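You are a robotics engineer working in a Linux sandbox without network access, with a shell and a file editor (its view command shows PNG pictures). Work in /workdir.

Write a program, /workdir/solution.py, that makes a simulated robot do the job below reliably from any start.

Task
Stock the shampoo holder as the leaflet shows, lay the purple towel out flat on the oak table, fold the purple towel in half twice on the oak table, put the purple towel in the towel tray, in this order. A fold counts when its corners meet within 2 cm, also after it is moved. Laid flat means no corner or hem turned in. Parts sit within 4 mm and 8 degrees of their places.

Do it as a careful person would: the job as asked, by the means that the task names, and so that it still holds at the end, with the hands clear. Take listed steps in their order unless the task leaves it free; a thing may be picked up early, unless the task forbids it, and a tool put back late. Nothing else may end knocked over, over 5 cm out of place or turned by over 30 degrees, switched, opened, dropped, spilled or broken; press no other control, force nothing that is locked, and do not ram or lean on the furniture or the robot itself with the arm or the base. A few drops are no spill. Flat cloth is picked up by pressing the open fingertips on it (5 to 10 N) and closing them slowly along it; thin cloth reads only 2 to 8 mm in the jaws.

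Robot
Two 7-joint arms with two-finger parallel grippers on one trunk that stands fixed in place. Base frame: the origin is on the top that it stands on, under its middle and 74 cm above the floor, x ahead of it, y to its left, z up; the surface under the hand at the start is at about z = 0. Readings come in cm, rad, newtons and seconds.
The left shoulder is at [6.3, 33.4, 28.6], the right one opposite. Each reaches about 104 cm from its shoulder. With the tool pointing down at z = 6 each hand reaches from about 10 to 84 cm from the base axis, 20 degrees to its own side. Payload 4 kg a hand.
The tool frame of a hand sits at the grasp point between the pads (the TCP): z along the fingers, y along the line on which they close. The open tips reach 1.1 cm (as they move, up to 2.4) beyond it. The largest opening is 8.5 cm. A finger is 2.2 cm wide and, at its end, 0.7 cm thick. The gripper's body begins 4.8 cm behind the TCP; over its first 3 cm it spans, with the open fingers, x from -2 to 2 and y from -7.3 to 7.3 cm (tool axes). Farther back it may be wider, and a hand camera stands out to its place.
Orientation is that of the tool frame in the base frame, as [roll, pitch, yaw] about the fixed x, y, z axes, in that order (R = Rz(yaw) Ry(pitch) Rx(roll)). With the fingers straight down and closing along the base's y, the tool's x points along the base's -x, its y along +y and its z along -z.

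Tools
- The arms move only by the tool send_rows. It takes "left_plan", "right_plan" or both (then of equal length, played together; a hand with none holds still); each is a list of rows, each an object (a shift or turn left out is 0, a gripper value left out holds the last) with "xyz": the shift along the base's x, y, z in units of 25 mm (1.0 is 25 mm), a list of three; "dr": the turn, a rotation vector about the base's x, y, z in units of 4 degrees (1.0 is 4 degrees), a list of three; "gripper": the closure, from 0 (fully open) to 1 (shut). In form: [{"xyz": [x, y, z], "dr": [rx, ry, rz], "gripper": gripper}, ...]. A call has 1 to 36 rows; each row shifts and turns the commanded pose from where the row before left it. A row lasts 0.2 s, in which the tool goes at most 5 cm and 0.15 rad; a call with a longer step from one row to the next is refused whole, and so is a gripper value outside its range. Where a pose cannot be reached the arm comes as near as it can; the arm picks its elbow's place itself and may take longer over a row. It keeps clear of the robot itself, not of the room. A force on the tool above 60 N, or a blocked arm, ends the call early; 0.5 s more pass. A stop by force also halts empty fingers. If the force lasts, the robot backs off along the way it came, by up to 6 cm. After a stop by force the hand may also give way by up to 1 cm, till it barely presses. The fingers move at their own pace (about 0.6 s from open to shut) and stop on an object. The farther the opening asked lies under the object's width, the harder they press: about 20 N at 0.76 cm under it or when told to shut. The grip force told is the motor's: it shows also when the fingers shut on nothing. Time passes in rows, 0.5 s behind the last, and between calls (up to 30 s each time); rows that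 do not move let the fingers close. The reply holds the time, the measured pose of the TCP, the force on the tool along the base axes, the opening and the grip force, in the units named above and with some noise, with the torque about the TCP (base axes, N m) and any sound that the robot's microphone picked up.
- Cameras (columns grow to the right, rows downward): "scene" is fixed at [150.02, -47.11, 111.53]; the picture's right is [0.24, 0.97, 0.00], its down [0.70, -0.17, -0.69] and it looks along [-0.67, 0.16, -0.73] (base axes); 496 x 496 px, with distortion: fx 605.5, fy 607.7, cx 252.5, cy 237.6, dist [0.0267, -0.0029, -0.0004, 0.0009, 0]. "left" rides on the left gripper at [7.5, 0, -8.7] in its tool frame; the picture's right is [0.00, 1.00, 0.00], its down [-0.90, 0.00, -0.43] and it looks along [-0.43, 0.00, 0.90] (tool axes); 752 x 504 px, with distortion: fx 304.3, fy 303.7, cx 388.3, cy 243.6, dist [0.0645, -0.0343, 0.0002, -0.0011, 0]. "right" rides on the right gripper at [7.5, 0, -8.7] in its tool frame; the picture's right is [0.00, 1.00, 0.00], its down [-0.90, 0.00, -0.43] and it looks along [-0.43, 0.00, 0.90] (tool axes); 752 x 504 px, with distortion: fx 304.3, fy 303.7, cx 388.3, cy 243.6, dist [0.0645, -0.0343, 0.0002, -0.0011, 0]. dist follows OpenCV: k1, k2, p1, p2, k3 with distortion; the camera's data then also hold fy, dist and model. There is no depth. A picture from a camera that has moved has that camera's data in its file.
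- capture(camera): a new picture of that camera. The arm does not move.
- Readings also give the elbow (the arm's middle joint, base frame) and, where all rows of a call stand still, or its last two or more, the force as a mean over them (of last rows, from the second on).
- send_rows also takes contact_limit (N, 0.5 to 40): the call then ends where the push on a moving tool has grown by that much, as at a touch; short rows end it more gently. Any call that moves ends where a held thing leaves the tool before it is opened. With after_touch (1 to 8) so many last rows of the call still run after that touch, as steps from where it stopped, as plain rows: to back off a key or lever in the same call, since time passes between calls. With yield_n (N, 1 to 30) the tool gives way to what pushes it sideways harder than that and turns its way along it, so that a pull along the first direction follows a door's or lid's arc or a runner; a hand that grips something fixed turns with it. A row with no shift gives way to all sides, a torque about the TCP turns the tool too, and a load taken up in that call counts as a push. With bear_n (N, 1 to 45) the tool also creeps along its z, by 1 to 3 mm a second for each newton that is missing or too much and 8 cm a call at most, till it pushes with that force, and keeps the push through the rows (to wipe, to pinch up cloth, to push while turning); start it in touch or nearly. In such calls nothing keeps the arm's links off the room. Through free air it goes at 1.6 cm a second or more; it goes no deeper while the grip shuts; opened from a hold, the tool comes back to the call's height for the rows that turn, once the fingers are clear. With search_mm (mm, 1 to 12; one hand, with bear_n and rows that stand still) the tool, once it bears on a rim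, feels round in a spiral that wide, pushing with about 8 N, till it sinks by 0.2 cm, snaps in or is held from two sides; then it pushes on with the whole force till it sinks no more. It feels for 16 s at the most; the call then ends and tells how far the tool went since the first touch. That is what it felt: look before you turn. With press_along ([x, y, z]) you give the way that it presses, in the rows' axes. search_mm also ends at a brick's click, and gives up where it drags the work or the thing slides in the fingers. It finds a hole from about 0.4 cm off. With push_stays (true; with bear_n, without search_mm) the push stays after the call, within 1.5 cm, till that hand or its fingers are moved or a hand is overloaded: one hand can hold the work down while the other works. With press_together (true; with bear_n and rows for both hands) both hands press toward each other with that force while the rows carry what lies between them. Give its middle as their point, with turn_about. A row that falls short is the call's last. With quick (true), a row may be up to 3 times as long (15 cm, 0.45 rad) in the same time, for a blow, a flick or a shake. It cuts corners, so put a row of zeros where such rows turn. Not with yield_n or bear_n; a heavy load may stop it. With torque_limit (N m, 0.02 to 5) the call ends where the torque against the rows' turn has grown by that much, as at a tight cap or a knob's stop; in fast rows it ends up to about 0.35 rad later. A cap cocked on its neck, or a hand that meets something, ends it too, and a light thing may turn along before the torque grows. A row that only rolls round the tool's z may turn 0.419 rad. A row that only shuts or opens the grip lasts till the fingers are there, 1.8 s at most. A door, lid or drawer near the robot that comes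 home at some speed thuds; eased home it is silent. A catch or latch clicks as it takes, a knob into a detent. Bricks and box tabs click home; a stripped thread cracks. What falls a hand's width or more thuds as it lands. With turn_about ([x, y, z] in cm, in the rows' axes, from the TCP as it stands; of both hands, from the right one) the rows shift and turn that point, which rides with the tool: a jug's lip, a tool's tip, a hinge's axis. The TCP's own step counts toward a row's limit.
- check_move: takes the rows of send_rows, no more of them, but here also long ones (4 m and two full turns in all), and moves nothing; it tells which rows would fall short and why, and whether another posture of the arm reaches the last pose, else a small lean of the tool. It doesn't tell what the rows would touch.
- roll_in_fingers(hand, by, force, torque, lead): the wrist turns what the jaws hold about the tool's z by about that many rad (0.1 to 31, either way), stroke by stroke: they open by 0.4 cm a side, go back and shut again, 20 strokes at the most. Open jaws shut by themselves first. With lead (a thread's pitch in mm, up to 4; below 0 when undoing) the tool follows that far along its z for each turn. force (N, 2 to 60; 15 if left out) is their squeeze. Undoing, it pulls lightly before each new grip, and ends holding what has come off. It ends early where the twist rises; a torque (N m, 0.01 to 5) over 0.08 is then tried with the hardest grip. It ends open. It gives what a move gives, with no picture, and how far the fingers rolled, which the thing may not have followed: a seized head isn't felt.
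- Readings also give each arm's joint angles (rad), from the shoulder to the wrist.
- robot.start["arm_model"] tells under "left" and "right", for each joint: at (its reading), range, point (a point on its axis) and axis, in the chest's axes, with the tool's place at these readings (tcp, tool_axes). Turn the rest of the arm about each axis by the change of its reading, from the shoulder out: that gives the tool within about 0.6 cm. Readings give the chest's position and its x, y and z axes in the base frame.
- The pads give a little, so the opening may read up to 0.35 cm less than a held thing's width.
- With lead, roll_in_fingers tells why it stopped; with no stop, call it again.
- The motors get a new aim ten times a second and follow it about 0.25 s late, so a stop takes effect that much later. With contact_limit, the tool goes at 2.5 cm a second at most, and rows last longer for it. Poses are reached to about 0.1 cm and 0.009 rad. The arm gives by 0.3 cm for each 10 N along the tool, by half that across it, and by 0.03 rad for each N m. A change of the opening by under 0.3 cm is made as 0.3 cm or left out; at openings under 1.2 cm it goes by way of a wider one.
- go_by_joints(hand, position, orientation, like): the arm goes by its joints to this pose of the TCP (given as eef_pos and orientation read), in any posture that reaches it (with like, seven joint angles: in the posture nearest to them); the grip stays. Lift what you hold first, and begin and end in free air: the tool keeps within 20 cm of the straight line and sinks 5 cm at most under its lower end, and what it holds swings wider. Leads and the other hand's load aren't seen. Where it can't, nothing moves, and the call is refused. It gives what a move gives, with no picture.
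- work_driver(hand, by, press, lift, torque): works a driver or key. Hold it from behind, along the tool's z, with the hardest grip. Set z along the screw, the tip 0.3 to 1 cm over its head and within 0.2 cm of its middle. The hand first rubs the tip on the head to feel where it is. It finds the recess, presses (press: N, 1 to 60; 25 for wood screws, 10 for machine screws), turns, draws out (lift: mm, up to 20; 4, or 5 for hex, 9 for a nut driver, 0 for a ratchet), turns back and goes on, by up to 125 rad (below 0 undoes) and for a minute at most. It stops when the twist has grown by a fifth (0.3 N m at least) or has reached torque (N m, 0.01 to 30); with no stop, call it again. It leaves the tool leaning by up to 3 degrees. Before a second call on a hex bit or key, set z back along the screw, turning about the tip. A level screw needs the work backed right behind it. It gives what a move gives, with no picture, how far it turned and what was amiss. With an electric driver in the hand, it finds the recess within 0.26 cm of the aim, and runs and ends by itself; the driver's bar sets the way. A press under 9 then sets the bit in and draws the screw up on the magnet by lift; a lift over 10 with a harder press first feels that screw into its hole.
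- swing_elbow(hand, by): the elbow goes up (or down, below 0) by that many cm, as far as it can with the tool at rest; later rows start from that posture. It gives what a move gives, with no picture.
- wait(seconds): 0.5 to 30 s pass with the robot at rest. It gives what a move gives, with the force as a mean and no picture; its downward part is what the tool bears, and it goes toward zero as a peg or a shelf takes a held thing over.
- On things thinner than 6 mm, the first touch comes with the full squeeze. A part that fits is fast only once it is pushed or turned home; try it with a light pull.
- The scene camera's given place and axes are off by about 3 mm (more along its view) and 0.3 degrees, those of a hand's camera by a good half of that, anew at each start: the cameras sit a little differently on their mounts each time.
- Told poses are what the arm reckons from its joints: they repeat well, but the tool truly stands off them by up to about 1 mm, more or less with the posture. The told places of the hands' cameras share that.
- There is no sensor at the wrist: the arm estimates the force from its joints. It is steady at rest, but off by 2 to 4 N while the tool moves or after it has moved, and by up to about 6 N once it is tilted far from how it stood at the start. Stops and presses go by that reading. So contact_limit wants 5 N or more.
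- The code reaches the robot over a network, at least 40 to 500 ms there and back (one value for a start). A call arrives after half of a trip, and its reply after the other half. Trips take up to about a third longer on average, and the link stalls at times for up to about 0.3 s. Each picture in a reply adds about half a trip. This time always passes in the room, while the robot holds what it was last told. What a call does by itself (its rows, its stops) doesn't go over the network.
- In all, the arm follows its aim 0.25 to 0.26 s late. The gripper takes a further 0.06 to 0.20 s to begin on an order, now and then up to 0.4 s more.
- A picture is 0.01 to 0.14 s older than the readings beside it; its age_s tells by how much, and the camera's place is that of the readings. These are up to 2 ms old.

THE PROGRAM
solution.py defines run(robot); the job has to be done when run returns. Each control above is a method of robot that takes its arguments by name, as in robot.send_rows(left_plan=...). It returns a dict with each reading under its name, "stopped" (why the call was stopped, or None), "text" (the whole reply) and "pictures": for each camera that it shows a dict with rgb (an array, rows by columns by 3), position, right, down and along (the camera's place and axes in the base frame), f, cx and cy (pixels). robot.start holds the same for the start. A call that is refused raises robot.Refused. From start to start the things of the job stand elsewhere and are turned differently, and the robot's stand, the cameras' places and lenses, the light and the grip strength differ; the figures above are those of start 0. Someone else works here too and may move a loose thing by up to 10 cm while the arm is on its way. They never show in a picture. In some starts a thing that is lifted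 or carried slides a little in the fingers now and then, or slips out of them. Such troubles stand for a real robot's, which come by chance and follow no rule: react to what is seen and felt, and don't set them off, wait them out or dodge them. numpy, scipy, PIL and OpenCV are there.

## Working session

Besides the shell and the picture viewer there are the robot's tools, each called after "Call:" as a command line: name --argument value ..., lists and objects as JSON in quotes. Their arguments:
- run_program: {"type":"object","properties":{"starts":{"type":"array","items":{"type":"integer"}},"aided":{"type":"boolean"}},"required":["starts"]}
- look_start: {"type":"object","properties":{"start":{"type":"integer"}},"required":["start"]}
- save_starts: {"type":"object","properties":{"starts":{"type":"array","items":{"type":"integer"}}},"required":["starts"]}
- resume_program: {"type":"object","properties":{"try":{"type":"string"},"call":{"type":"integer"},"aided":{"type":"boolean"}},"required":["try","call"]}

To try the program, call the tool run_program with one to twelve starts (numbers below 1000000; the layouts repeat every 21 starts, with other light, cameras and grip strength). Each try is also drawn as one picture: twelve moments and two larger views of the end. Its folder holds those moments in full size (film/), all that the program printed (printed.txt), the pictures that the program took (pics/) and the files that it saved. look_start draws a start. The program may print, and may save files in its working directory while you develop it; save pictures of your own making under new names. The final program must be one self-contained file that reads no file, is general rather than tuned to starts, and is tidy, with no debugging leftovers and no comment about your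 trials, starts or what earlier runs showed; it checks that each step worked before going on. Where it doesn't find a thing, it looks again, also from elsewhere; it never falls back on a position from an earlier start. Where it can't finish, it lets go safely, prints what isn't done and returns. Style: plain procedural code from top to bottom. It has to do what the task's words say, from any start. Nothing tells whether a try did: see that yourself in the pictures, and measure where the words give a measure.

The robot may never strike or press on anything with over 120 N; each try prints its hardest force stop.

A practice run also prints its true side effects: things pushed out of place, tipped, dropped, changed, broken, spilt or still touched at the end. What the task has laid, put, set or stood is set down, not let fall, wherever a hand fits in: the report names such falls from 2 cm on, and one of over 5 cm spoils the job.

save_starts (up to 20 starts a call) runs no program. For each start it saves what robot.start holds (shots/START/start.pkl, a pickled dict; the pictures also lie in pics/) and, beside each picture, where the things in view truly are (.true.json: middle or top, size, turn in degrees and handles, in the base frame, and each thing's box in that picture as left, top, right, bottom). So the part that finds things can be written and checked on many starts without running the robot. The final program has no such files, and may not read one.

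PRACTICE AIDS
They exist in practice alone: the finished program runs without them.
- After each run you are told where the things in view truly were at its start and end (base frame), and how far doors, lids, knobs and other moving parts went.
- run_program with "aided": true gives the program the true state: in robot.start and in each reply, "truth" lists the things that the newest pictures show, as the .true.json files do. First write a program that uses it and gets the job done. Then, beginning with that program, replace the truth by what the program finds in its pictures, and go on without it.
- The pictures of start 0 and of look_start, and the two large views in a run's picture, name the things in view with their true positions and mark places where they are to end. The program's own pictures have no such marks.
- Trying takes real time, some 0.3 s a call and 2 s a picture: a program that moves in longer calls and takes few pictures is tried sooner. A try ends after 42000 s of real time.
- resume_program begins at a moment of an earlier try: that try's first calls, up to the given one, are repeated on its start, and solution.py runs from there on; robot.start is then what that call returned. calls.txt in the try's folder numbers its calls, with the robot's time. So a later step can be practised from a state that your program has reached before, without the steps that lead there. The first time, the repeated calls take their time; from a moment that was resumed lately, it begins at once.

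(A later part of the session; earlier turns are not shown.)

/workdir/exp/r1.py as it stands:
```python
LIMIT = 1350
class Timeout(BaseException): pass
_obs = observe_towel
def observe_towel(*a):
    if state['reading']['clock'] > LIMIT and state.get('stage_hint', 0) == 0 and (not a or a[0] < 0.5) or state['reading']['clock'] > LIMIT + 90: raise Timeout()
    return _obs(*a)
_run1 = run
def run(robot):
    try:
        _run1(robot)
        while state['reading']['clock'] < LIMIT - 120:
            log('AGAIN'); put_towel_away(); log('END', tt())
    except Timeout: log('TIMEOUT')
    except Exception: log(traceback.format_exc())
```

```bash
cd /workdir && wc -l src/*.py exp/r1.py && cat build.sh && cat src/a_core.py
```

```text
   381 src/a_core.py
   394 src/b_see.py
   430 src/c_stock.py
   423 src/d_towel.py
   172 src/d_view.py
   237 src/e_fold.py
    17 src/e_main.py
    68 src/z_dev.py
    14 exp/r1.py
  2136 total
#!/bin/bash
cd /workdir; cat src/[a-e]_*.py src/z_dev.py "$@" > solution.py; python3 -m py_compile solution.py && wc -l solution.py
"""Stock the shampoo holder, then flatten, fold and put away the purple towel.

Lengths are in cm, angles in rad. A pose is (position, rotation matrix) of a hand's TCP;
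a path is the same pair with one more leading axis.
"""
import itertools
from collections import Counter
from contextlib import suppress

import cv2
import numpy as np
from scipy import ndimage, optimize
from scipy.spatial.transform import Rotation

HANDS = ('left', 'right')
SIDE = {'left': 1, 'right': -1}
SHOULDER = {'left': np.array([6.0, 33.0, 28.6]), 'right': np.array([6.0, -33.0, 28.6])}
UPPER_ARM, FOREARM, HAND_LENGTH = 42.08, 31.43, 30.95
CAMERA = np.array([7.5, 0.0, -8.7])
OPEN = 8.5
HEADINGS = np.radians(np.arange(0, 360, 15))
UP = np.array([0.0, 0.0, 1.0])

state = {}       # the robot and its latest readings
world = {}       # name -> (x, y, yaw) of each thing as last seen
frames = {}      # name -> (foot, rotation) of each part for the holder, with z along its axis
blocks = {}      # name -> rounded boxes (x, y, yaw, half length, half width, radius, top) to keep clear of
stocked = set()  # the parts that sit in the holder
lost = set()     # the parts that have to be looked for
random = np.random.default_rng(0)


class Trouble(Exception):
    """A step did not go as planned."""


class Spoiled(Trouble):
    """The folds are not good enough, so the towel has to be laid out anew."""


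# ---------------------------------------------------------------- geometry

def wrap(angle):
    return (angle + np.pi) % (2 * np.pi) - np.pi


def length(v):
    return np.linalg.norm(v, axis=-1)


def unit(v):
    return v / np.maximum(length(v), 1e-9)[..., None]


def direction(angle):
    return np.stack([np.cos(angle), np.sin(angle)], -1)


def bearing(v):
    return np.arctan2(v[..., 1], v[..., 0])


def normal(v):
    return np.stack([-v[..., 1], v[..., 0]], -1)


def at_height(xy, z):
    xy = np.asarray(xy, float)[..., :2]
    return np.concatenate([xy, np.broadcast_to(z, xy.shape[:-1])[..., None]], -1)


def placed(place, points):
    """Points given in a thing's own frame, in the base frame."""
    points = np.array(points, float)
    axis = direction(place[2])
    points[..., :2] = place[:2] + points[..., :1] * axis + points[..., 1:2] * normal(axis)
    return points


def rectangle(size):
    return np.array([[1, 1], [-1, 1], [-1, -1], [1, -1]]) * np.array(size) / 2


def turned(vector):
    return Rotation.from_rotvec(vector).as_matrix()


def tool(heading, tilt=0.0, roll=0.0):
    """Fingers down, camera facing along heading; tilt swings the fingers forward, roll to the left."""
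    return Rotation.from_euler('ZXY', [heading, roll, np.pi - tilt]).as_matrix()


def heading_of(rotation):
    return bearing(rotation[..., :2, 1]) - np.pi / 2


def fingertip(opening):
    """How far the tips reach beyond the TCP at this opening."""
    return 5.7 * np.sqrt(1 - ((opening / 2 - 0.6) / 5.7) ** 2) - 3.3


# ---------------------------------------------------------------- reach and clearance

def pose(hand):
    reading = state['reading']
    rotation = Rotation.from_euler('xyz', reading[hand + '_orientation']).as_matrix()
    return np.array(reading[hand + '_eef_pos'], float), rotation


def opening(hand):
    return state['reading'][hand + '_width']


def force(hand):
    return np.array(state['reading'][hand + '_force'], float)


def posture(hand, position, rotation):
    """Elbow, wrist, shoulder-to-wrist span, wrist bend and wrist twist with the elbow up."""
    axis = rotation[..., 2]
    wrist = position - HAND_LENGTH * axis
    span = length(wrist - SHOULDER[hand])
    along = unit(wrist - SHOULDER[hand])
    ahead = np.clip((UPPER_ARM ** 2 - FOREARM ** 2 + span ** 2) / (2 * span), 0, UPPER_ARM)[..., None]
    elbow = SHOULDER[hand] + ahead * along + np.sqrt(UPPER_ARM ** 2 - ahead ** 2) * unit(UP - along[..., 2:] * along)
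    forearm = unit(wrist - elbow)
    bend = np.arccos(np.clip((forearm * axis).sum(-1), -1, 1))
    hinge = np.cross(forearm, axis)
    twist = np.arctan2((hinge * rotation[..., 0]).sum(-1), (hinge * rotation[..., 1]).sum(-1))
    return elbow, wrist, span, bend, -twist % (2 * np.pi)


def slack(hand, position, rotation):
    """How far inside the arm's limits each pose lies, roughly in cm; below 0 it is out of reach."""
    _, wrist, span, bend, twist = posture(hand, position, rotation)
    offset = wrist - SHOULDER[hand]
    return np.minimum.reduce([71.5 - span, span - 26.0, 30 * (1.97 - bend), 30 * (bend - 0.3),
                              20 * (np.pi - 0.3 - abs(twist - np.pi)),
                              length(offset[..., :2]) - 14.0, 20 * (2.4 - abs(bearing(offset)))])


def hand_spheres(width):
    """Spheres (x, y, z, radius) in the tool frame that cover fingers, body, camera and wrist."""
    tip = fingertip(width)
    half = [(0.55, width / 2 + 0.35, tip - 0.6, 0.6), (-0.55, width / 2 + 0.35, tip - 0.6, 0.6),
            (0, width / 2 + 0.4, tip - 2.2, 1.15), (0, width / 2 + 0.9, tip - 4.2, 1.6),
            (0, 0.25 * width + 3.2, -4.6, 1.7), (0, 0.12 * width + 4.3, -6.8, 2.1), (0, 1.6, -6.8, 2.1),
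            (7.8, 3.0, -10.2, 2.3)]
    middle = [(7.8, 0, -10.2, 2.3), (5.0, 0, -12.5, 2.5), (0, 0, -11.0, 4.2)]
    middle += [(0, 0, -z, 4.7) for z in (15, 19, 23, 27, 31)]
    return np.array(half + [(x, -y, z, r) for x, y, z, r in half] + middle)


def spheres(hand, position, rotation, width, load=None):
    """Centres and radii for hand, load and arm at each pose, and how many of them are not on the arm.

    A load is rows of (x, y, z in the tool frame, drop straight down from there, radius)."""
    own = np.insert(hand_spheres(width), 3, 0.0, axis=1)
    own = own if load is None else np.vstack([own, load])
    centres = position[..., None, :] + own[:, :3] @ np.swapaxes(rotation, -1, -2) - own[:, 3:4] * UP
    elbow, wrist = (joint[..., None, :] for joint in posture(hand, position, rotation)[:2])
    forearm = wrist + (elbow - wrist) * np.linspace(0.2, 1, 5)[:, None]
    upper_arm = elbow + (SHOULDER[hand] - elbow) * np.linspace(0.12, 0.84, 7)[:, None]
    return np.concatenate([centres, forearm, upper_arm], -2), np.r_[own[:, 4], [4.8] * 5, [5.0] * 7], len(own)


def box_distance(points, boxes):
    """Distance of each point from the nearest of the rounded boxes."""
    x, y, yaw, half_x, half_y, radius, top = np.array(boxes, float).T
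    dx, dy = points[..., :1] - x, points[..., 1:2] - y
    a = abs(dx * np.cos(yaw) + dy * np.sin(yaw)) - half_x
    b = abs(dy * np.cos(yaw) - dx * np.sin(yaw)) - half_y
    side = np.hypot(np.maximum(a, 0), np.maximum(b, 0)) + np.minimum(np.maximum(a, b), 0) - radius
    above = points[..., 2:] - top
    return (np.hypot(np.maximum(side, 0), np.maximum(above, 0)) + np.minimum(np.maximum(side, above), 0)).min(-1)


def stand_boxes(hands=HANDS):
    """The robot's camera post and the feet of the given arms."""
    feet = [(*SHOULDER[hand][:2], 0, 0, 0, 5.5, 35) for hand in hands]
    return [(0, 0, 0, 0, 0, 6.0, 16), (0, 0, 0, 0, 0, 3.5, 150)] + feet


def other(hand):
    return HANDS[1 - HANDS.index(hand)]


def arms_apart(first, second):
    gaps = length(first[0][..., :, None, :] - second[0][..., None, :, :]) - first[1][:, None] - second[1]
    return gaps.min((-1, -2))


def clearance(hand, path, width, load=None, ignore=(), alone=False):
    """The least gap to things, the stand and (unless alone) the other arm at each pose."""
    centres, radii, count = spheres(hand, *path, width, load)
    boxes = stand_boxes([other(hand)]) + [box for name in blocks if name not in ignore for box in blocks[name]]
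    gap = (box_distance(centres, boxes) - radii).min(-1)
    gap = np.minimum(gap, (box_distance(centres, stand_boxes([hand])[-1:]) - radii)[..., :count].min(-1))
    gap = np.minimum(gap, (centres[..., 2] - radii)[..., radii > 2].min(-1))
    if not alone:
        resting = spheres(other(hand), *pose(other(hand)), opening(other(hand)))
        gap = np.minimum(gap, arms_apart((centres, radii), resting) - 3.0)
    return gap


def leaned(hand, position, rotation, wanted=1.0):
    """The pose leaned outward or inward just enough to be within reach."""
    angles = np.array(sorted(np.arange(-0.6, 1.25, 0.05), key=abs))
    axis = at_height(-normal(unit((position - SHOULDER[hand])[:2])), 0.0)
    options = turned(angles[:, None] * axis) @ rotation
    room = slack(hand, position[None], options)
    return position, options[np.argmax(np.minimum(room, wanted))]


# ---------------------------------------------------------------- motion

def through(routes, step=4.0):
    """Paths of equal length through the way poses of each hand, none turning past the wrist's stop."""
    paths = {hand: ([], []) for hand in routes}
    for leg in range(len(next(iter(routes.values()))) - 1):
        moves, count = {}, 1
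        for hand, poses in routes.items():
            ends = poses[leg:leg + 2]
            joints = [posture(hand, *end) for end in ends]
            start, goal = (bearing(wrist - SHOULDER[hand]) + twist for _, wrist, _, _, twist in joints)
            spin = goal - start + wrap(heading_of(ends[1][1]) - heading_of(ends[0][1]) - goal + start)
            rest = Rotation.from_matrix(turned(-spin * UP) @ ends[1][1] @ ends[0][1].T).as_rotvec()
            moves[hand] = spin, rest
            count = max(count, length(ends[1][0] - ends[0][0]) / step, np.hypot(spin, length(rest)) / 0.135)
        share = np.linspace(0, 1, int(np.ceil(count)) + 1)[1:, None]
        for hand, (spin, rest) in moves.items():
            (start, rotation), (goal, _) = routes[hand][leg:leg + 2]
            paths[hand][0].append(start + share * (goal - start))
            paths[hand][1].append(turned(share * spin * UP) @ turned(share * rest) @ rotation)
    return {hand: (np.concatenate(path[0]), np.concatenate(path[1])) for hand, path in paths.items()}


def path_through(hand, poses, step=4.0):
    return through({hand: poses}, step)[hand]


def call(control, **arguments):
    try:
        reply = getattr(state['robot'], control)(**arguments)
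    except state['robot'].Refused as refusal:
        raise Trouble(f'{control} was refused: {refusal}')
    if 'left_eef_pos' in reply:
        state['reading'] = reply
    return reply


def play(paths, widths=None, **options):
    """Sends the paths, with an opening for each row if given; tells whether they ran to their end."""
    plans = {}
    for hand, (positions, rotations) in paths.items():
        here, facing = pose(hand)
        shifts = np.diff(np.vstack([here, positions]), axis=0) / 2.5
        before = np.concatenate([facing[None], rotations[:-1]])
        turns = Rotation.from_matrix(rotations @ np.swapaxes(before, 1, 2)).as_rotvec(degrees=True) / 4
        plans[hand] = [{'xyz': shift.tolist(), 'dr': turn.tolist()} for shift, turn in zip(shifts, turns)]
        if widths is not None:
            for row, width in zip(plans[hand], np.broadcast_to(widths, len(shifts))):
                row['gripper'] = float(np.clip(1 - width / OPEN, 0, 1))
    for first in range(0, len(next(iter(plans.values()))), 36):
        reply = call('send_rows', **{hand + '_plan': rows[first:first + 36] for hand, rows in plans.items()}, **options)
        for hand, (positions, rotations) in paths.items():
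            here, facing = pose(hand)
            last = min(first + 36, len(positions)) - 1
            astray = Rotation.from_matrix(facing @ rotations[last].T).magnitude()
            if reply['stopped'] or length(here - positions[last]) > 1.5 or astray > 0.12:
                return False
    return True


def move(routes, step=3.0, width=None, **options):
    """Moves each hand straight from where it is through its way poses."""
    return play(through({hand: [pose(hand)] + poses for hand, poses in routes.items()}, step), width, **options)


def set_opening(hands, width):
    row = {'gripper': float(np.clip(1 - width / OPEN, 0, 1))}
    call('send_rows', **{hand + '_plan': [row] for hand in hands})


def detours(hand, start, goal):
    """Ever more roundabout lists of way poses between two poses."""
    def lifted(end, height, shift=(0.0, 0.0)):
        return leaned(hand, at_height(end[0][:2] + shift, max(height, end[0][2])), end[1])

    yield []
    for height in (10, 16, 22, 28, 34, 40, 46):
        yield [lifted(start, height), lifted(goal, height)]
    for _ in range(250):
        height = random.uniform(12, 48)
        positions, rotations = path_through(hand, [start, goal])
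        middle = (start[0] + goal[0]) / 2, rotations[len(rotations) // 2]
        yield [lifted(start, random.uniform(0, height), random.normal(0, 3, 2)),
               lifted(middle, height, random.normal(0, 14, 2)),
               lifted(goal, random.uniform(0, height), random.normal(0, 3, 2))]


def route(hand, start, goal, width, load=None, ignore=(), step=4.0):
    """A path that is within reach and clear of everything, or None."""
    ends = np.array([start[0], goal[0]]), np.array([start[1], goal[1]])
    end_gaps, end_slack = clearance(hand, ends, width, load, ignore), slack(hand, *ends)
    if arms_apart(spheres(hand, *goal, width), spheres(other(hand), *pose(other(hand)), opening(other(hand)))) < 1.5:
        return None
    for ways in detours(hand, start, goal):
        positions, rotations = path = path_through(hand, [start] + ways + [goal], min(step, 2.5))
        if slack(hand, *path).min() < min(0, end_slack.min() - 0.3):
            continue
        from_ends = length(positions[:, None] - ends[0])
        needed = np.minimum(2.5, (end_gaps - 0.3 + 0.2 * from_ends).min(1))
        if (clearance(hand, path, width, load, ignore) >= needed).all():
            return path_through(hand, [start] + ways + [goal], step)
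    return None


def raise_elbow(hand):
    """The elbow drifts sideways as the wrist turns; this brings it back to the top, where all plans assume it."""
    off = posture(hand, *pose(hand))[0] - state['reading'][hand + '_elbow']
    if length(off) > 9:
        t = state['reading']['clock']
        call('swing_elbow', hand=hand, by=float(off[2] + 1))
        log('   elbow', r1(off), r1(posture(hand, *pose(hand))[0] - state['reading'][hand + '_elbow']), r1(state['reading']['clock'] - t))


def travel(hand, goal, width=None, load=None, ignore=(), step=4.0):
    """Takes a hand round all obstacles to a pose, setting its opening on the way if one is given."""
    path = route(hand, pose(hand), goal, max(opening(hand), width or 0), load, ignore, step)
    if path is None:
        raise Trouble(f'the {hand} hand has no free way')
    for first in range(0, len(path[0]), 14):
        raise_elbow(hand)
        if not play({hand: [part[first:first + 14] for part in path]}, width):
            raise Trouble(f'the {hand} hand did not arrive')
    raise_elbow(hand)


def overhead(hand, azimuth, radius=42.0, height=42.0, tilt=-0.45):
    """A high pose, its azimuth counted toward the arm's own side."""
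    azimuth *= SIDE[hand]
    return at_height(SHOULDER[hand][:2] + radius * direction(azimuth), height), tool(azimuth + np.pi, tilt)


def contorted(hand):
    """Whether the shoulder has swung through to its other posture, which lies close to the joints' stops."""
    return abs(state['reading'][hand + '_joint angles'][2]) > 1.6


def park(hand):
    goal = overhead(hand, 0.7, radius=38.0, height=38.0, tilt=-0.2)
    if length(pose(hand)[0] - goal[0]) > 1:
        travel(hand, goal, OPEN)
    if contorted(hand):
        log('   contorted', hand)
        straighten(hand, goal)


def straighten(hand, goal):
    """Lifts a hand clear, then goes to a high pose in the elbow-up posture that all plans assume."""
    position, rotation = pose(hand)
    if position[2] < 36:
        inward = unit(position - SHOULDER[hand])[:2] * np.clip(length((position - SHOULDER[hand])[:2]) - 55, 0, 6)
        move({hand: [(at_height(position[:2] - inward, 37.0), rotation)]})
    elbow, wrist, span, bend, twist = posture(hand, *goal)
    flex = np.arccos((span ** 2 - UPPER_ARM ** 2 - FOREARM ** 2) / (2 * UPPER_ARM * FOREARM))
    joints = [-SIDE[hand] * bearing(wrist - SHOULDER[hand]), np.arccos(unit(elbow - SHOULDER[hand])[2]),
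              0, flex, 0, bend, SIDE[hand] * (np.pi - twist)]
    call('go_by_joints', hand=hand, position=goal[0].tolist(), like=[float(angle) for angle in joints],
         orientation=Rotation.from_matrix(goal[1]).as_euler('xyz').tolist())


def draw_back():
    """Takes both hands up and out of the way, by their joints if no planned way gets them there."""
    for hand in sorted(HANDS, key=lambda hand: -pose(hand)[0][2]):
        try:
            park(hand)
        except Trouble:
            with suppress(Trouble):
                straighten(hand, overhead(hand, *SURVEY[0]))
```

```bash
cd /workdir && cat src/d_towel.py
```

```text
# ---------------------------------------------------------------- seeing the towel

TOWEL = np.array([43.5, 26.0])
STEP = 0.2


def footprint(views, around, height):
    """The outline of the largest purple patch, anticlockwise in even steps, and its points at which no view sees on."""
    fine = 0.15
    cells = around[:2] + np.stack(np.meshgrid(*[np.arange(-48, 48, fine)] * 2), -1)
    purple, known = np.zeros((2, *cells.shape[:2]))
    for view in views[::-1]:
        values, seen = sample(view, 'purple', at_height(cells, height))
        purple, known = np.where(seen > 0, values, purple), np.maximum(known, seen)
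    mask = cv2.morphologyEx((purple > 0.5).astype(np.uint8), cv2.MORPH_OPEN, np.ones((3, 3)))
    mask = cv2.morphologyEx(mask, cv2.MORPH_CLOSE, cv2.getStructuringElement(cv2.MORPH_ELLIPSE, (9, 9)))
    contours = cv2.findContours(mask, cv2.RETR_EXTERNAL, cv2.CHAIN_APPROX_NONE)[0]
    if max(map(cv2.contourArea, contours), default=0) * fine ** 2 < 15:
        return None, None
    columns, rows = max(contours, key=cv2.contourArea)[::-1, 0].T
    hidden = ndimage.minimum_filter(known, 7, mode='constant')[rows, columns] == 0
    points = ndimage.gaussian_filter1d(cells[rows, columns], 1.5, axis=0, mode='wrap')
    points = np.vstack([points, points[:1]])
    run = np.r_[0, np.cumsum(length(np.diff(points, axis=0)))]
    outline = np.stack([np.interp(np.arange(0, run[-1], STEP), run, axis) for axis in points.T], -1)
    return outline, cells[rows, columns][hidden]


def box_of(outline):
    """The place, with x along the long side, and the size of the smallest rectangle round an outline."""
    centre, size, angle = cv2.minAreaRect(outline.astype(np.float32))
    return np.r_[centre, np.radians(angle) + (size[0] < size[1]) * np.pi / 2], np.sort(size)[::-1]


def area(outline):
    return cv2.contourArea(outline.astype(np.float32))


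def note_towel(place, size):
    world['towel'] = np.array(place, float)
    blocks['towel'] = [(*place, *np.maximum(size / 2 - 2, 0), 2.0, 3.0)]


def spot_towel(views):
    """Notes roughly where the towel lies, from views of the whole table."""
    patches, count = ndimage.label((from_above(views, 'purple', 1.5)[0] > 0.7) & (within(world['table'], TABLE) > 0))
    if count == 0:
        raise Trouble('the towel was not found')
    note_towel(*box_of(GRID[patches == 1 + np.argmax(np.bincount(patches.ravel())[1:])]))


def observe_towel(height=0.4):
    """Looks at the towel from above till its whole outline is seen, and returns that."""
    views, target, spread = [], world['towel'], np.array([-0.15, 0, 0.15])
    hand = hand_near(target)
    for _ in range(7):
        headings = (world['towel'][2] + np.array([[1], [-1]]) * np.pi / 2 + spread).ravel()
        view = look_down(hand, target, 43, headings=headings, tilts=(-0.17, -0.3, 0.0))
        views.append(without(view, ['leaflet'] + list(PARTS)))
        outline, hidden = footprint(views, world['towel'], height)
        if outline is None:
            spot_towel(tour(0.15))
            views, target, hand = [], world['towel'], hand_near(world['towel'])
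        elif len(hidden) > 3 and len(views) < 4:
            target, spread = hidden[random.integers(len(hidden))], np.arange(-1.2, 1.3, 0.4)
        else:
            note_towel(*box_of(outline))
            log('towel', r1(world['towel'], 2), r1(box_of(outline)[1], 2), 'area', r1(area(outline) / TOWEL.prod(), 3), len(views), tt())
            return outline
    raise Trouble('the towel was not found')


def find_tips(outline):
    """The outline's convex tips, each as (likeness to a true corner, index, point, directions of its two edges)."""
    index, legs = np.arange(len(outline)), []
    for steps in (np.arange(3, 21), -np.arange(3, 21)):
        points = outline[(index[:, None] + steps) % len(outline)]
        middle = points.mean(1)
        along = unit(points[:, 9:].mean(1) - points[:, :9].mean(1))
        legs.append((middle, along, ((points - middle[:, None]) * normal(along)[:, None]).sum(-1).std(1)))
    (first, ahead, rough), (second, behind, uneven) = legs
    angles = bearing(behind) - bearing(ahead)
    angles %= 2 * np.pi
    crossing = first + ahead * (((second - first) * normal(behind)).sum(-1) / np.minimum(-np.sin(angles), -0.2))[:, None]
    blunt = length(crossing - outline)
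    flaws = ((angles - np.pi / 2) / 0.35) ** 2 + (rough ** 2 + uneven ** 2) / 0.15 ** 2 + (blunt / 0.7) ** 2
    flaws[angles > 2.6] = np.inf
    best = index[(flaws == ndimage.minimum_filter1d(flaws, 31, mode='wrap')) & np.isfinite(flaws)]
    return [(1 / (1 + flaws[i] / 2), i, crossing[i] if blunt[i] < 0.8 else outline[i], (ahead[i], behind[i])) for i in best]


def flat_corners(outline):
    """The four corners, anticlockwise and beginning with a long edge, if the towel lies flat; else None."""
    tips = sorted(find_tips(outline), key=lambda tip: -tip[0])[:4]
    if len(tips) < 4 or tips[-1][0] < 0.5 or area(outline) < 0.96 * TOWEL.prod():
        return None
    corners = np.array([tip[2] for tip in sorted(tips, key=lambda tip: tip[1])])
    corners = np.roll(corners, int(length(corners[1] - corners[0]) < length(corners[2] - corners[1])), 0)
    sides = length(np.roll(corners, -1, 0) - corners).reshape(2, 2)
    skew = length(corners[2] - corners[0]) - length(corners[3] - corners[1])
    log('flat?', r1(sides, 2), r1(skew, 2), r1([tip[0] for tip in tips], 2))
    return corners if (abs(sides - TOWEL) < (1.5, 1.0)).all() and abs(skew) < 2.0 else None


def rim_point(outline, origin, way):
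    """Where a line from inside leaves the outline."""
    offsets = outline - origin
    near = (abs(offsets @ normal(way)) < 1.0) & (offsets @ way > 0)
    return origin + way * (np.median(offsets[near] @ way) if near.any() else 0.0)


# ---------------------------------------------------------------- handling cloth

# Ways to take an edge: the opening, the finger that stays (1 inner, -1 outer) and how far inside the edge it stands,
# the height that the lower finger aims for, how much higher the inner finger is, the most roll spent on that, the
# closing per row, the least reading of a good grip, the roll at letting go, and the height of the edge.
NIP = dict(width=4.0, stays=1, pin=3.5, depth=-0.1, step=0.19, roll=0.08, pace=1.0, least=0.1, ending=0.0, top=0.4)
WIDE_NIP = dict(width=6.0, stays=1, pin=5.2, depth=-0.2, step=0.7, roll=0.3, pace=0.6, least=0.6, ending=-0.6, top=0.4)
RIDGE = dict(width=8.0, stays=-1, pin=1.3, depth=1.1, step=0.0, roll=0.0, pace=0.5, least=1.5, ending=0.0, top=1.6)
TUG = dict(width=5.5, stays=1, pin=4.8, depth=-0.15, step=1.3, roll=0.3, pace=0.6, least=0.7, ending=0.3, top=1.5)
INSET = 1.8
LEANS = np.array([(tilt, roll) for tilt in np.arange(-5, 6) * 0.2 for roll in np.arange(-4, 5) * 0.2])
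LEANED = np.array([tool(0.0, *lean) for lean in LEANS])


def at_tip(tips, rotations, width=0.8):
    """Where the TCP is when the lowest part of the fingertips is at these points."""
    across = rotations[..., 0]
    rise = at_height(across * np.clip(across[..., 2:] / 0.4, -1, 1), abs(across[..., 2]))
    return tips + 1.1 * rise + (width / 2 + 0.7) * abs(rotations[..., 2:, 1]) * UP - fingertip(width) * rotations[..., 2]


def room(hand, path, width):
    return np.minimum(slack(hand, *path), clearance(hand, path, width, ignore=['towel'], alone=True))


def tightness(gap):
    """What it costs to have little room; it rises steeply where there is none."""
    return 0.5 * np.maximum(3 - gap, 0) + 10 * np.maximum(0.5 - gap, 0)


def held_point(edge, inward, style):
    """Where the shut fingertips are after taking an edge."""
    in_tray = within(world['tray'], TRAY, edge) > 0
    return at_height(edge + (style['pin'] - 0.3 * style['stays']) * inward, 0.4 + 0.5 * in_tray)


def lean_along(hand, grip, tips, headings):
    """Poses that take the fingertips from a grip through points, leaning as little as reach and room allow; their cost."""
    edge, inward, heading, style = grip
    rotations = turned(np.r_[heading, headings][:, None] * UP)[:, None] @ LEANED
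    tips = np.vstack([held_point(edge, inward, style), tips])
    positions = at_tip(tips[:, None], rotations)
    costs = tightness(room(hand, (positions, rotations), 4.0)) + length(LEANS)
    opened = at_tip(tips[0] - at_height(inward, 0.0) * style['stays'] * (style['width'] / 2 - 0.3), rotations[0], style['width'])
    side = np.sign(inward @ normal(direction(heading)))
    costs[0] += tightness(room(hand, (opened, rotations[0]), style['width'])) + 8 * LEANS[:, 0] ** 2
    costs[0] += 1000 * (abs(LEANS[:, 1] - side * style['roll']) > 0.11)
    costs[-1] += 4 * LEANS[:, 0] ** 2 + 30 * (LEANS[:, 1] - side * style['ending']) ** 2
    changes = length(LEANS[:, None] - LEANS)
    total, origins = costs[0], []
    for cost, distance in zip(costs[1:], length(np.diff(tips, axis=0))):
        options = total[:, None] + 30 * changes ** 2 / (distance + 1)
        origins.append(options.argmin(0))
        total = options.min(0) + cost
    chosen = [total.argmin()]
    for origin in origins[::-1]:
        chosen.insert(0, origin[chosen[0]])
    return [(positions[k, s], rotations[k, s]) for k, s in enumerate(chosen)], total.min()


def plan_hands(options):
    """The cheapest of the options for each hand, as (cost, grips, routes); the cost is infinite if it does not work.

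    An option is (grip, fingertip points, headings, own cost), and a grip is (edge point, inward way, heading, style)."""
    choices = [[(hand, grip, *lean_along(hand, grip, tips, headings), extra) for grip, tips, headings, extra in own]
               for hand, own in options.items()]
    combinations = sorted(itertools.product(*choices), key=lambda picks: sum(pick[3] + pick[4] for pick in picks))
    for picks in combinations[:4]:
        routes = {hand: poses for hand, _, poses, _, _ in picks}
        paths = through(routes, 2.5)
        gaps = [room(hand, paths[hand], 1.0).min() for hand in paths]
        gaps += [room(hand, routes[hand][0], grip[3]['width']) for hand, grip, *_ in picks]
        if len(paths) == 2:
            gaps.append(arms_apart(*[spheres(hand, *paths[hand], 3.0) for hand in paths]).min() - 3)
        if min(gaps) > -0.3:
            return sum(pick[3] + pick[4] for pick in picks), {pick[0]: pick[1] for pick in picks}, routes
    return np.inf, None, None


def cheapest(plans):
    return min(plans, key=lambda plan: plan[0], default=(np.inf, None, None))


def pinch(hand, grip, rotation):
    """Takes an edge: one fingertip presses on the cloth and stays, the other slides in along the table."""
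    edge, inward, heading, style = grip
    width = style['width']
    floor = held_point(edge, inward, style)[2] - 0.4
    upright_jaws = tool(heading, np.arctan2(-rotation[2, 0], -rotation[2, 2]))

    def fingers(gap, height):
        roll, gap = min(style['step'] / (gap + 0.7), style['roll']), max(gap, 0.6)
        rotation = turned(-roll * at_height(normal(inward), 0.0)) @ upright_jaws
        middle = edge + inward * (style['pin'] - style['stays'] * gap / 2 * np.cos(roll))
        return at_tip(at_height(middle, floor + height), rotation, gap), rotation

    travel(hand, fingers(width, 7.0), width)
    steps = np.arange(-2.0, 2.0, 0.05)
    purple, seen = sample(look(hand), 'purple', at_height(edge + steps[:, None] * inward, floor + style['top']))
    shift = steps[np.argmax(np.cumsum((0.5 - purple) * seen))]
    log('pinch', hand, r1(edge), r1(inward, 2), 'tilt', r1(np.arcsin(rotation[2, 0]), 2), 'shift', r1(shift, 2), r1(seen.mean(), 2))
    if seen.all():
        if abs(shift) > 1.8:
            raise Trouble('the towel is not where it was')
        edge = edge + shift * inward
    depth = style['depth']
    move({hand: [fingers(width, 5.0)]})
    if not move({hand: [fingers(width, depth + 1.4)]}, 0.5, contact_limit=12):
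        depth += max(pose(hand)[0][2] - fingers(width, depth)[0][2] - 0.3, 0)
    gaps = np.r_[[width] * 4, np.linspace(width, 0, int(width / style['pace']) + 2)[1:], 0, 0, 0]
    heights = depth + np.r_[0.7, 0.3, np.zeros(len(gaps) - 3), 0.8]
    done = play({hand: [np.array(part) for part in zip(*map(fingers, gaps, heights))]}, gaps)
    log('   shut', done, r1(depth, 2), opening(hand), r1(force(hand)))
    if not done or opening(hand) < style['least']:
        raise Trouble('the towel is not in the fingers')


def take_towel(grips, routes):
    if grips is None:
        raise Trouble('the towel cannot be reached where it lies')
    for hand in HANDS:
        if hand not in grips or contorted(hand):
            park(hand)
    for hand in sorted(grips, key=lambda hand: length(pose(hand)[0][:2] - world['towel'][:2])):
        pinch(hand, grips[hand], routes[hand][0][1])


def carry_towel(routes, step=2.0):
    if not move(routes, step) or min(opening(hand) for hand in routes) < 0.1:
        raise Trouble('the towel slipped')


def release_towel(hands, width):
    log('   laid', [opening(hand) for hand in hands], tt())
    paths = {}
    for hand in hands:
        position, rotation = pose(hand)
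        rise = (width - 1) / 2 * abs(rotation[2, 1]) * UP
        away = unit(UP - rotation[:, 2])
        steps = np.array([0.4 * rise, 0.8 * rise, rise, rise] + [rise + gone * away for gone in (1.5, 4, 7, 10)])
        paths[hand] = position + steps, np.repeat(rotation[None], len(steps), 0)
    play(paths, np.r_[0.4 * width, 0.7 * width, [width] * 6])


def set_towel_down():
    """After a mishap: lowers whatever the hands may still hold till it touches, and lets go."""
    hands = [hand for hand in HANDS if opening(hand) < 2.2]
    holding = [hand for hand in hands if opening(hand) > 0.1]
    for hand in hands:
        if hand not in holding:
            set_opening([hand], 3.0)
    for hand in holding:
        position, rotation = pose(hand)
        spots = position[:2] + np.linspace(0, 1, 6)[:, None] * (world['spread'][:2] - position[:2])
        lows = [leaned(hand, at_height(spot, 7.0), tool(heading_of(rotation))) for spot in spots]
        low = max(lows, key=lambda low: min(room(hand, low, 5.0), clearance(hand, low, 5.0, ignore=['towel']), 3.0))
        if position[2] > 8:
            travel(hand, low, ignore=['towel'], step=2.0)
        world['towel'][:2] = pose(hand)[0][:2]
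        release_towel([hand], 5.0)


# ---------------------------------------------------------------- laying the towel out

def hands_for(first, second):
    """Which hand takes which of two points, so that the arms do not cross."""
    middle = (first + second) / 2
    return HANDS if (first - second) @ normal(unit(middle)) > 0 else HANDS[::-1]


def choose_spread():
    """A place for the flat towel that is clear of everything, with both long edges within reach of both hands."""
    rim = polygon_outline(at_height(rectangle(TOWEL), 0.0), 3.0)(None)[0]
    rim = np.vstack([rim, at_height(rectangle(TOWEL), 0.0), 0.5 * rim])
    boxes = stand_boxes() + [box for name in blocks if name != 'towel' for box in blocks[name]]
    tilts = np.arange(-4, 5) * 0.2
    jaws = np.array([tool(flip, tilt) for flip in (0, np.pi) for tilt in tilts])

    def cost(place):
        points = placed(place, rim)
        margin = min(box_distance(points, boxes).min(), within(world['table'], TABLE, points).min() + 1)
        if margin < 0:
            return 1000 - margin
        corners = placed(place, rectangle(TOWEL - (2 * INSET, 4.0)))
        rotations = turned(place[2] * UP) @ jaws
        edges = []
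        for ends in (corners[:2], corners[2:]):
            total, arms = 0.0, []
            for hand, end in zip(hands_for(*ends), ends):
                positions = at_tip(at_height(end, 0.4), rotations)
                costs = tightness(room(hand, (positions, rotations), 5.0) - 1) + 8 * np.tile(tilts, 2) ** 2
                total += costs.min()
                arms.append(spheres(hand, positions[costs.argmin()], rotations[costs.argmin()], 5.0))
            edges.append(total + tightness(arms_apart(*arms) - 6))
        return 2 * tightness(margin - 1.5) + min(edges) + 0.5 * max(edges)

    table = world['table']
    places = [np.r_[placed(table, random.uniform(-0.5, 0.5, 2) * (np.array(TABLE) - TOWEL[1])), random.uniform(0, np.pi)]
              for _ in range(1500)]
    ranked = sorted((cost(place), *place) for place in places)
    for scatter in (4.0, 2.5, 1.5, 1.0):
        places = np.repeat(np.array(ranked[:12])[:, 1:], 10, 0) + random.normal(0, scatter, (120, 3)) * (1, 1, 0.04)
        ranked = sorted(ranked[:12] + [(cost(place), *place) for place in places])
    log('spread', r1(ranked[0], 2))
    world['spread'] = np.array(ranked[0][1:])


def corner_grips(tip, toward, style):
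    """The two ways round in which a hand can take a corner by the edge that runs most nearly toward a point."""
    _, _, point, legs = tip
    along, beside = sorted(legs, key=lambda leg: -leg @ (toward - point))
    inward = normal(along) * np.sign(normal(along) @ beside)
    sharp = max(along @ beside, 0) / max(inward @ beside, 0.5)
    edge = point + along * (INSET + sharp * style['pin'] / 2)
    return [(edge, inward, bearing(along) + flip, style) for flip in (0, np.pi)]


def plan_lay(first, second, way):
    """Takes two corners and lays the towel down on its place, moving one way across it."""
    centre, pair = world['spread'][:2], np.array([first[2], second[2]])
    across = way * normal(direction(world['spread'][2]))
    ends = placed(world['spread'], [(TOWEL[0] / 2 - INSET, 0), (INSET - TOWEL[0] / 2, 0)])
    hands = hands_for(*pair)
    ends = ends if hands_for(*ends) == hands else ends[::-1]
    span = min(length(pair[0] - pair[1]) - 2 * INSET, TOWEL[0] - 2 * INSET - 3)
    swing = wrap(bearing(ends[0] - ends[1]) - bearing(pair[0] - pair[1]))
    options = {}
    for hand, tip, partner, end, side in zip(hands, (first, second), pair[::-1], ends, (1, -1)):
        options[hand] = []
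        for grip in corner_grips(tip, partner, NIP):
            heading = grip[2] + swing
            heading += wrap(2 * (world['spread'][2] - heading)) / 2
            start, line = centre - 15.5 * across, bearing(pair[0] - pair[1])
            tips = [at_height(held_point(*grip[:2], NIP), 8.0)]
            tips += [at_height(pair.mean(0) + share * (start - pair.mean(0)) + side * span / 2 * direction(line + share * swing), z)
                     for share, z in ((0.15, 24), (0.6, 29), (1.0, 29))]
            tips += [at_height(end + shift * across, z) for shift, z in ((-15.5, 29), (-12.3, 22.3), (-2.3, 12.6), (7.2, 3.6), (10.4, 0.9))]
            headings = grip[2] + (heading - grip[2]) * np.r_[0, 0.15, 0.6, np.ones(6)]
            options[hand].append((grip, tips, headings, 0.0))
    return plan_hands(options)


def lay_by_two(grips, routes):
    """Hangs the towel by two corners, pulls the edge between them taut and lays it down."""
    take_towel(grips, routes)
    carry_towel({hand: poses[1:5] for hand, poses in routes.items()}, 2.5)
    outward = {hand: unit(at_height(routes[hand][5][0] - routes[other(hand)][5][0], 0.0)) for hand in HANDS}
    log('   hang', [r1(force(hand)) for hand in HANDS], tt())
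    free = move({hand: [(routes[hand][5][0] + 0.8 * outward[hand], routes[hand][5][1])] for hand in HANDS}, 0.3, contact_limit=6)
    log('   taut', free, r1(length(pose('left')[0] - pose('right')[0])), [r1(force(hand)) for hand in HANDS], tt())
    lack = {hand: ((routes[hand][5][0] - pose(hand)[0]) @ outward[hand] + 0.4) * outward[hand] for hand in HANDS}
    carry_towel({hand: [(position - lack[hand], rotation) for position, rotation in routes[hand][5:]] for hand in HANDS})
    state['lays'].append(np.array([pose(hand)[0][:2] for hand in HANDS]))
    release_towel(HANDS, 5.5)
    note_towel(world['spread'], TOWEL)


def plan_drag(tip, outline, hand, way):
    """Lifts the towel by one tip till it hangs free, and trails it out along its place."""
    along, middle = way * direction(world['spread'][2]), outline.mean(0)
    tips = [at_height(tip[2], 9.0), at_height((tip[2] + middle) / 2, 28.0), at_height(middle, 49.0)]
    tips += [at_height(world['spread'][:2] + shift * along, z) for shift, z in ((-21, 49), (-14, 37), (11, 10), (22, 1.1))]
    options = []
    for grip in [grip for leg in tip[3] for grip in corner_grips(tip, tip[2] + leg, NIP)]:
        heading = grip[2] + bearing(along) - bearing(-tip[3][0] - tip[3][1])
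        options.append((grip, tips, [grip[2]] * 3 + [heading] * 4, 0.0))
    return plan_hands({hand: options})


def lay_by_one(grips, routes):
    take_towel(grips, routes)
    carry_towel({hand: poses[1:] for hand, poses in routes.items()}, 2.5)
    release_towel(list(grips), 5.5)
    note_towel(world['spread'], TOWEL)
    state['lays'] = []


def pair_worth(first, second, outline):
    """How much it promises to hang the towel by two tips: most for the ends of a long edge, then for any far apart."""
    gap, steps = length(first[2] - second[2]), abs(first[1] - second[1])
    straight = min(steps, len(outline) - steps) * STEP < 1.08 * gap
    if not TOWEL[1] + 4 < gap < TOWEL[0] + 2:
        return 0.0
    corners = first[0] * second[0] * (1.3 if straight and gap > TOWEL[0] - 8 else 1.0)
    return corners + 0.15 * gap / TOWEL[0]


def open_further(outline, doubt):
    """One step toward a flat towel: by a long edge if one shows, else by the best tip. Doubt adds chance."""
    tips = find_tips(outline)
    log('tips', [(r1(tip[0], 2), r1(tip[2])) for tip in tips])
    share = area(outline) / TOWEL.prod()
    pairs = []
    for pair in itertools.combinations(tips, 2) if share > (0.4 if len(state['lays']) < 3 else 0.8) else ():
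        again = share < 0.8 and any(all(length(held - tip[2]).min() < 7 for tip in pair) for held in state['lays'])
        pairs.append((pair_worth(*pair, outline) * random.lognormal(0, doubt) * (0.4 if again else 1.0), pair))
    pairs = sorted((pair for pair in pairs if pair[0] > 0.1), key=lambda pair: -pair[0])[:4]
    plan = cheapest((cost - 25 * worth, grips, routes) for worth, pair in pairs
                    for cost, grips, routes in (plan_lay(*pair, way) for way in (1, -1)))
    log('pairs', [(r1(worth, 2), r1(pair[0][2]), r1(pair[1][2])) for worth, pair in pairs], r1(plan[0]))
    if plan[1] and random.random() > doubt / 2:
        return lay_by_two(*plan[1:])
    tips = sorted(((tip[0] * random.lognormal(0, doubt), tip) for tip in tips), key=lambda tip: -tip[0])
    for some in (tips[:2], tips[2:]):
        plan = cheapest((cost - 40 * worth, grips, routes) for worth, tip in some for hand in HANDS
                        for cost, grips, routes in (plan_drag(tip, outline, hand, way) for way in (1, -1)))
        log('drag', r1(plan[0]))
        if plan[1]:
            return lay_by_one(*plan[1:])
    raise Trouble('no part of the towel is within reach')
```

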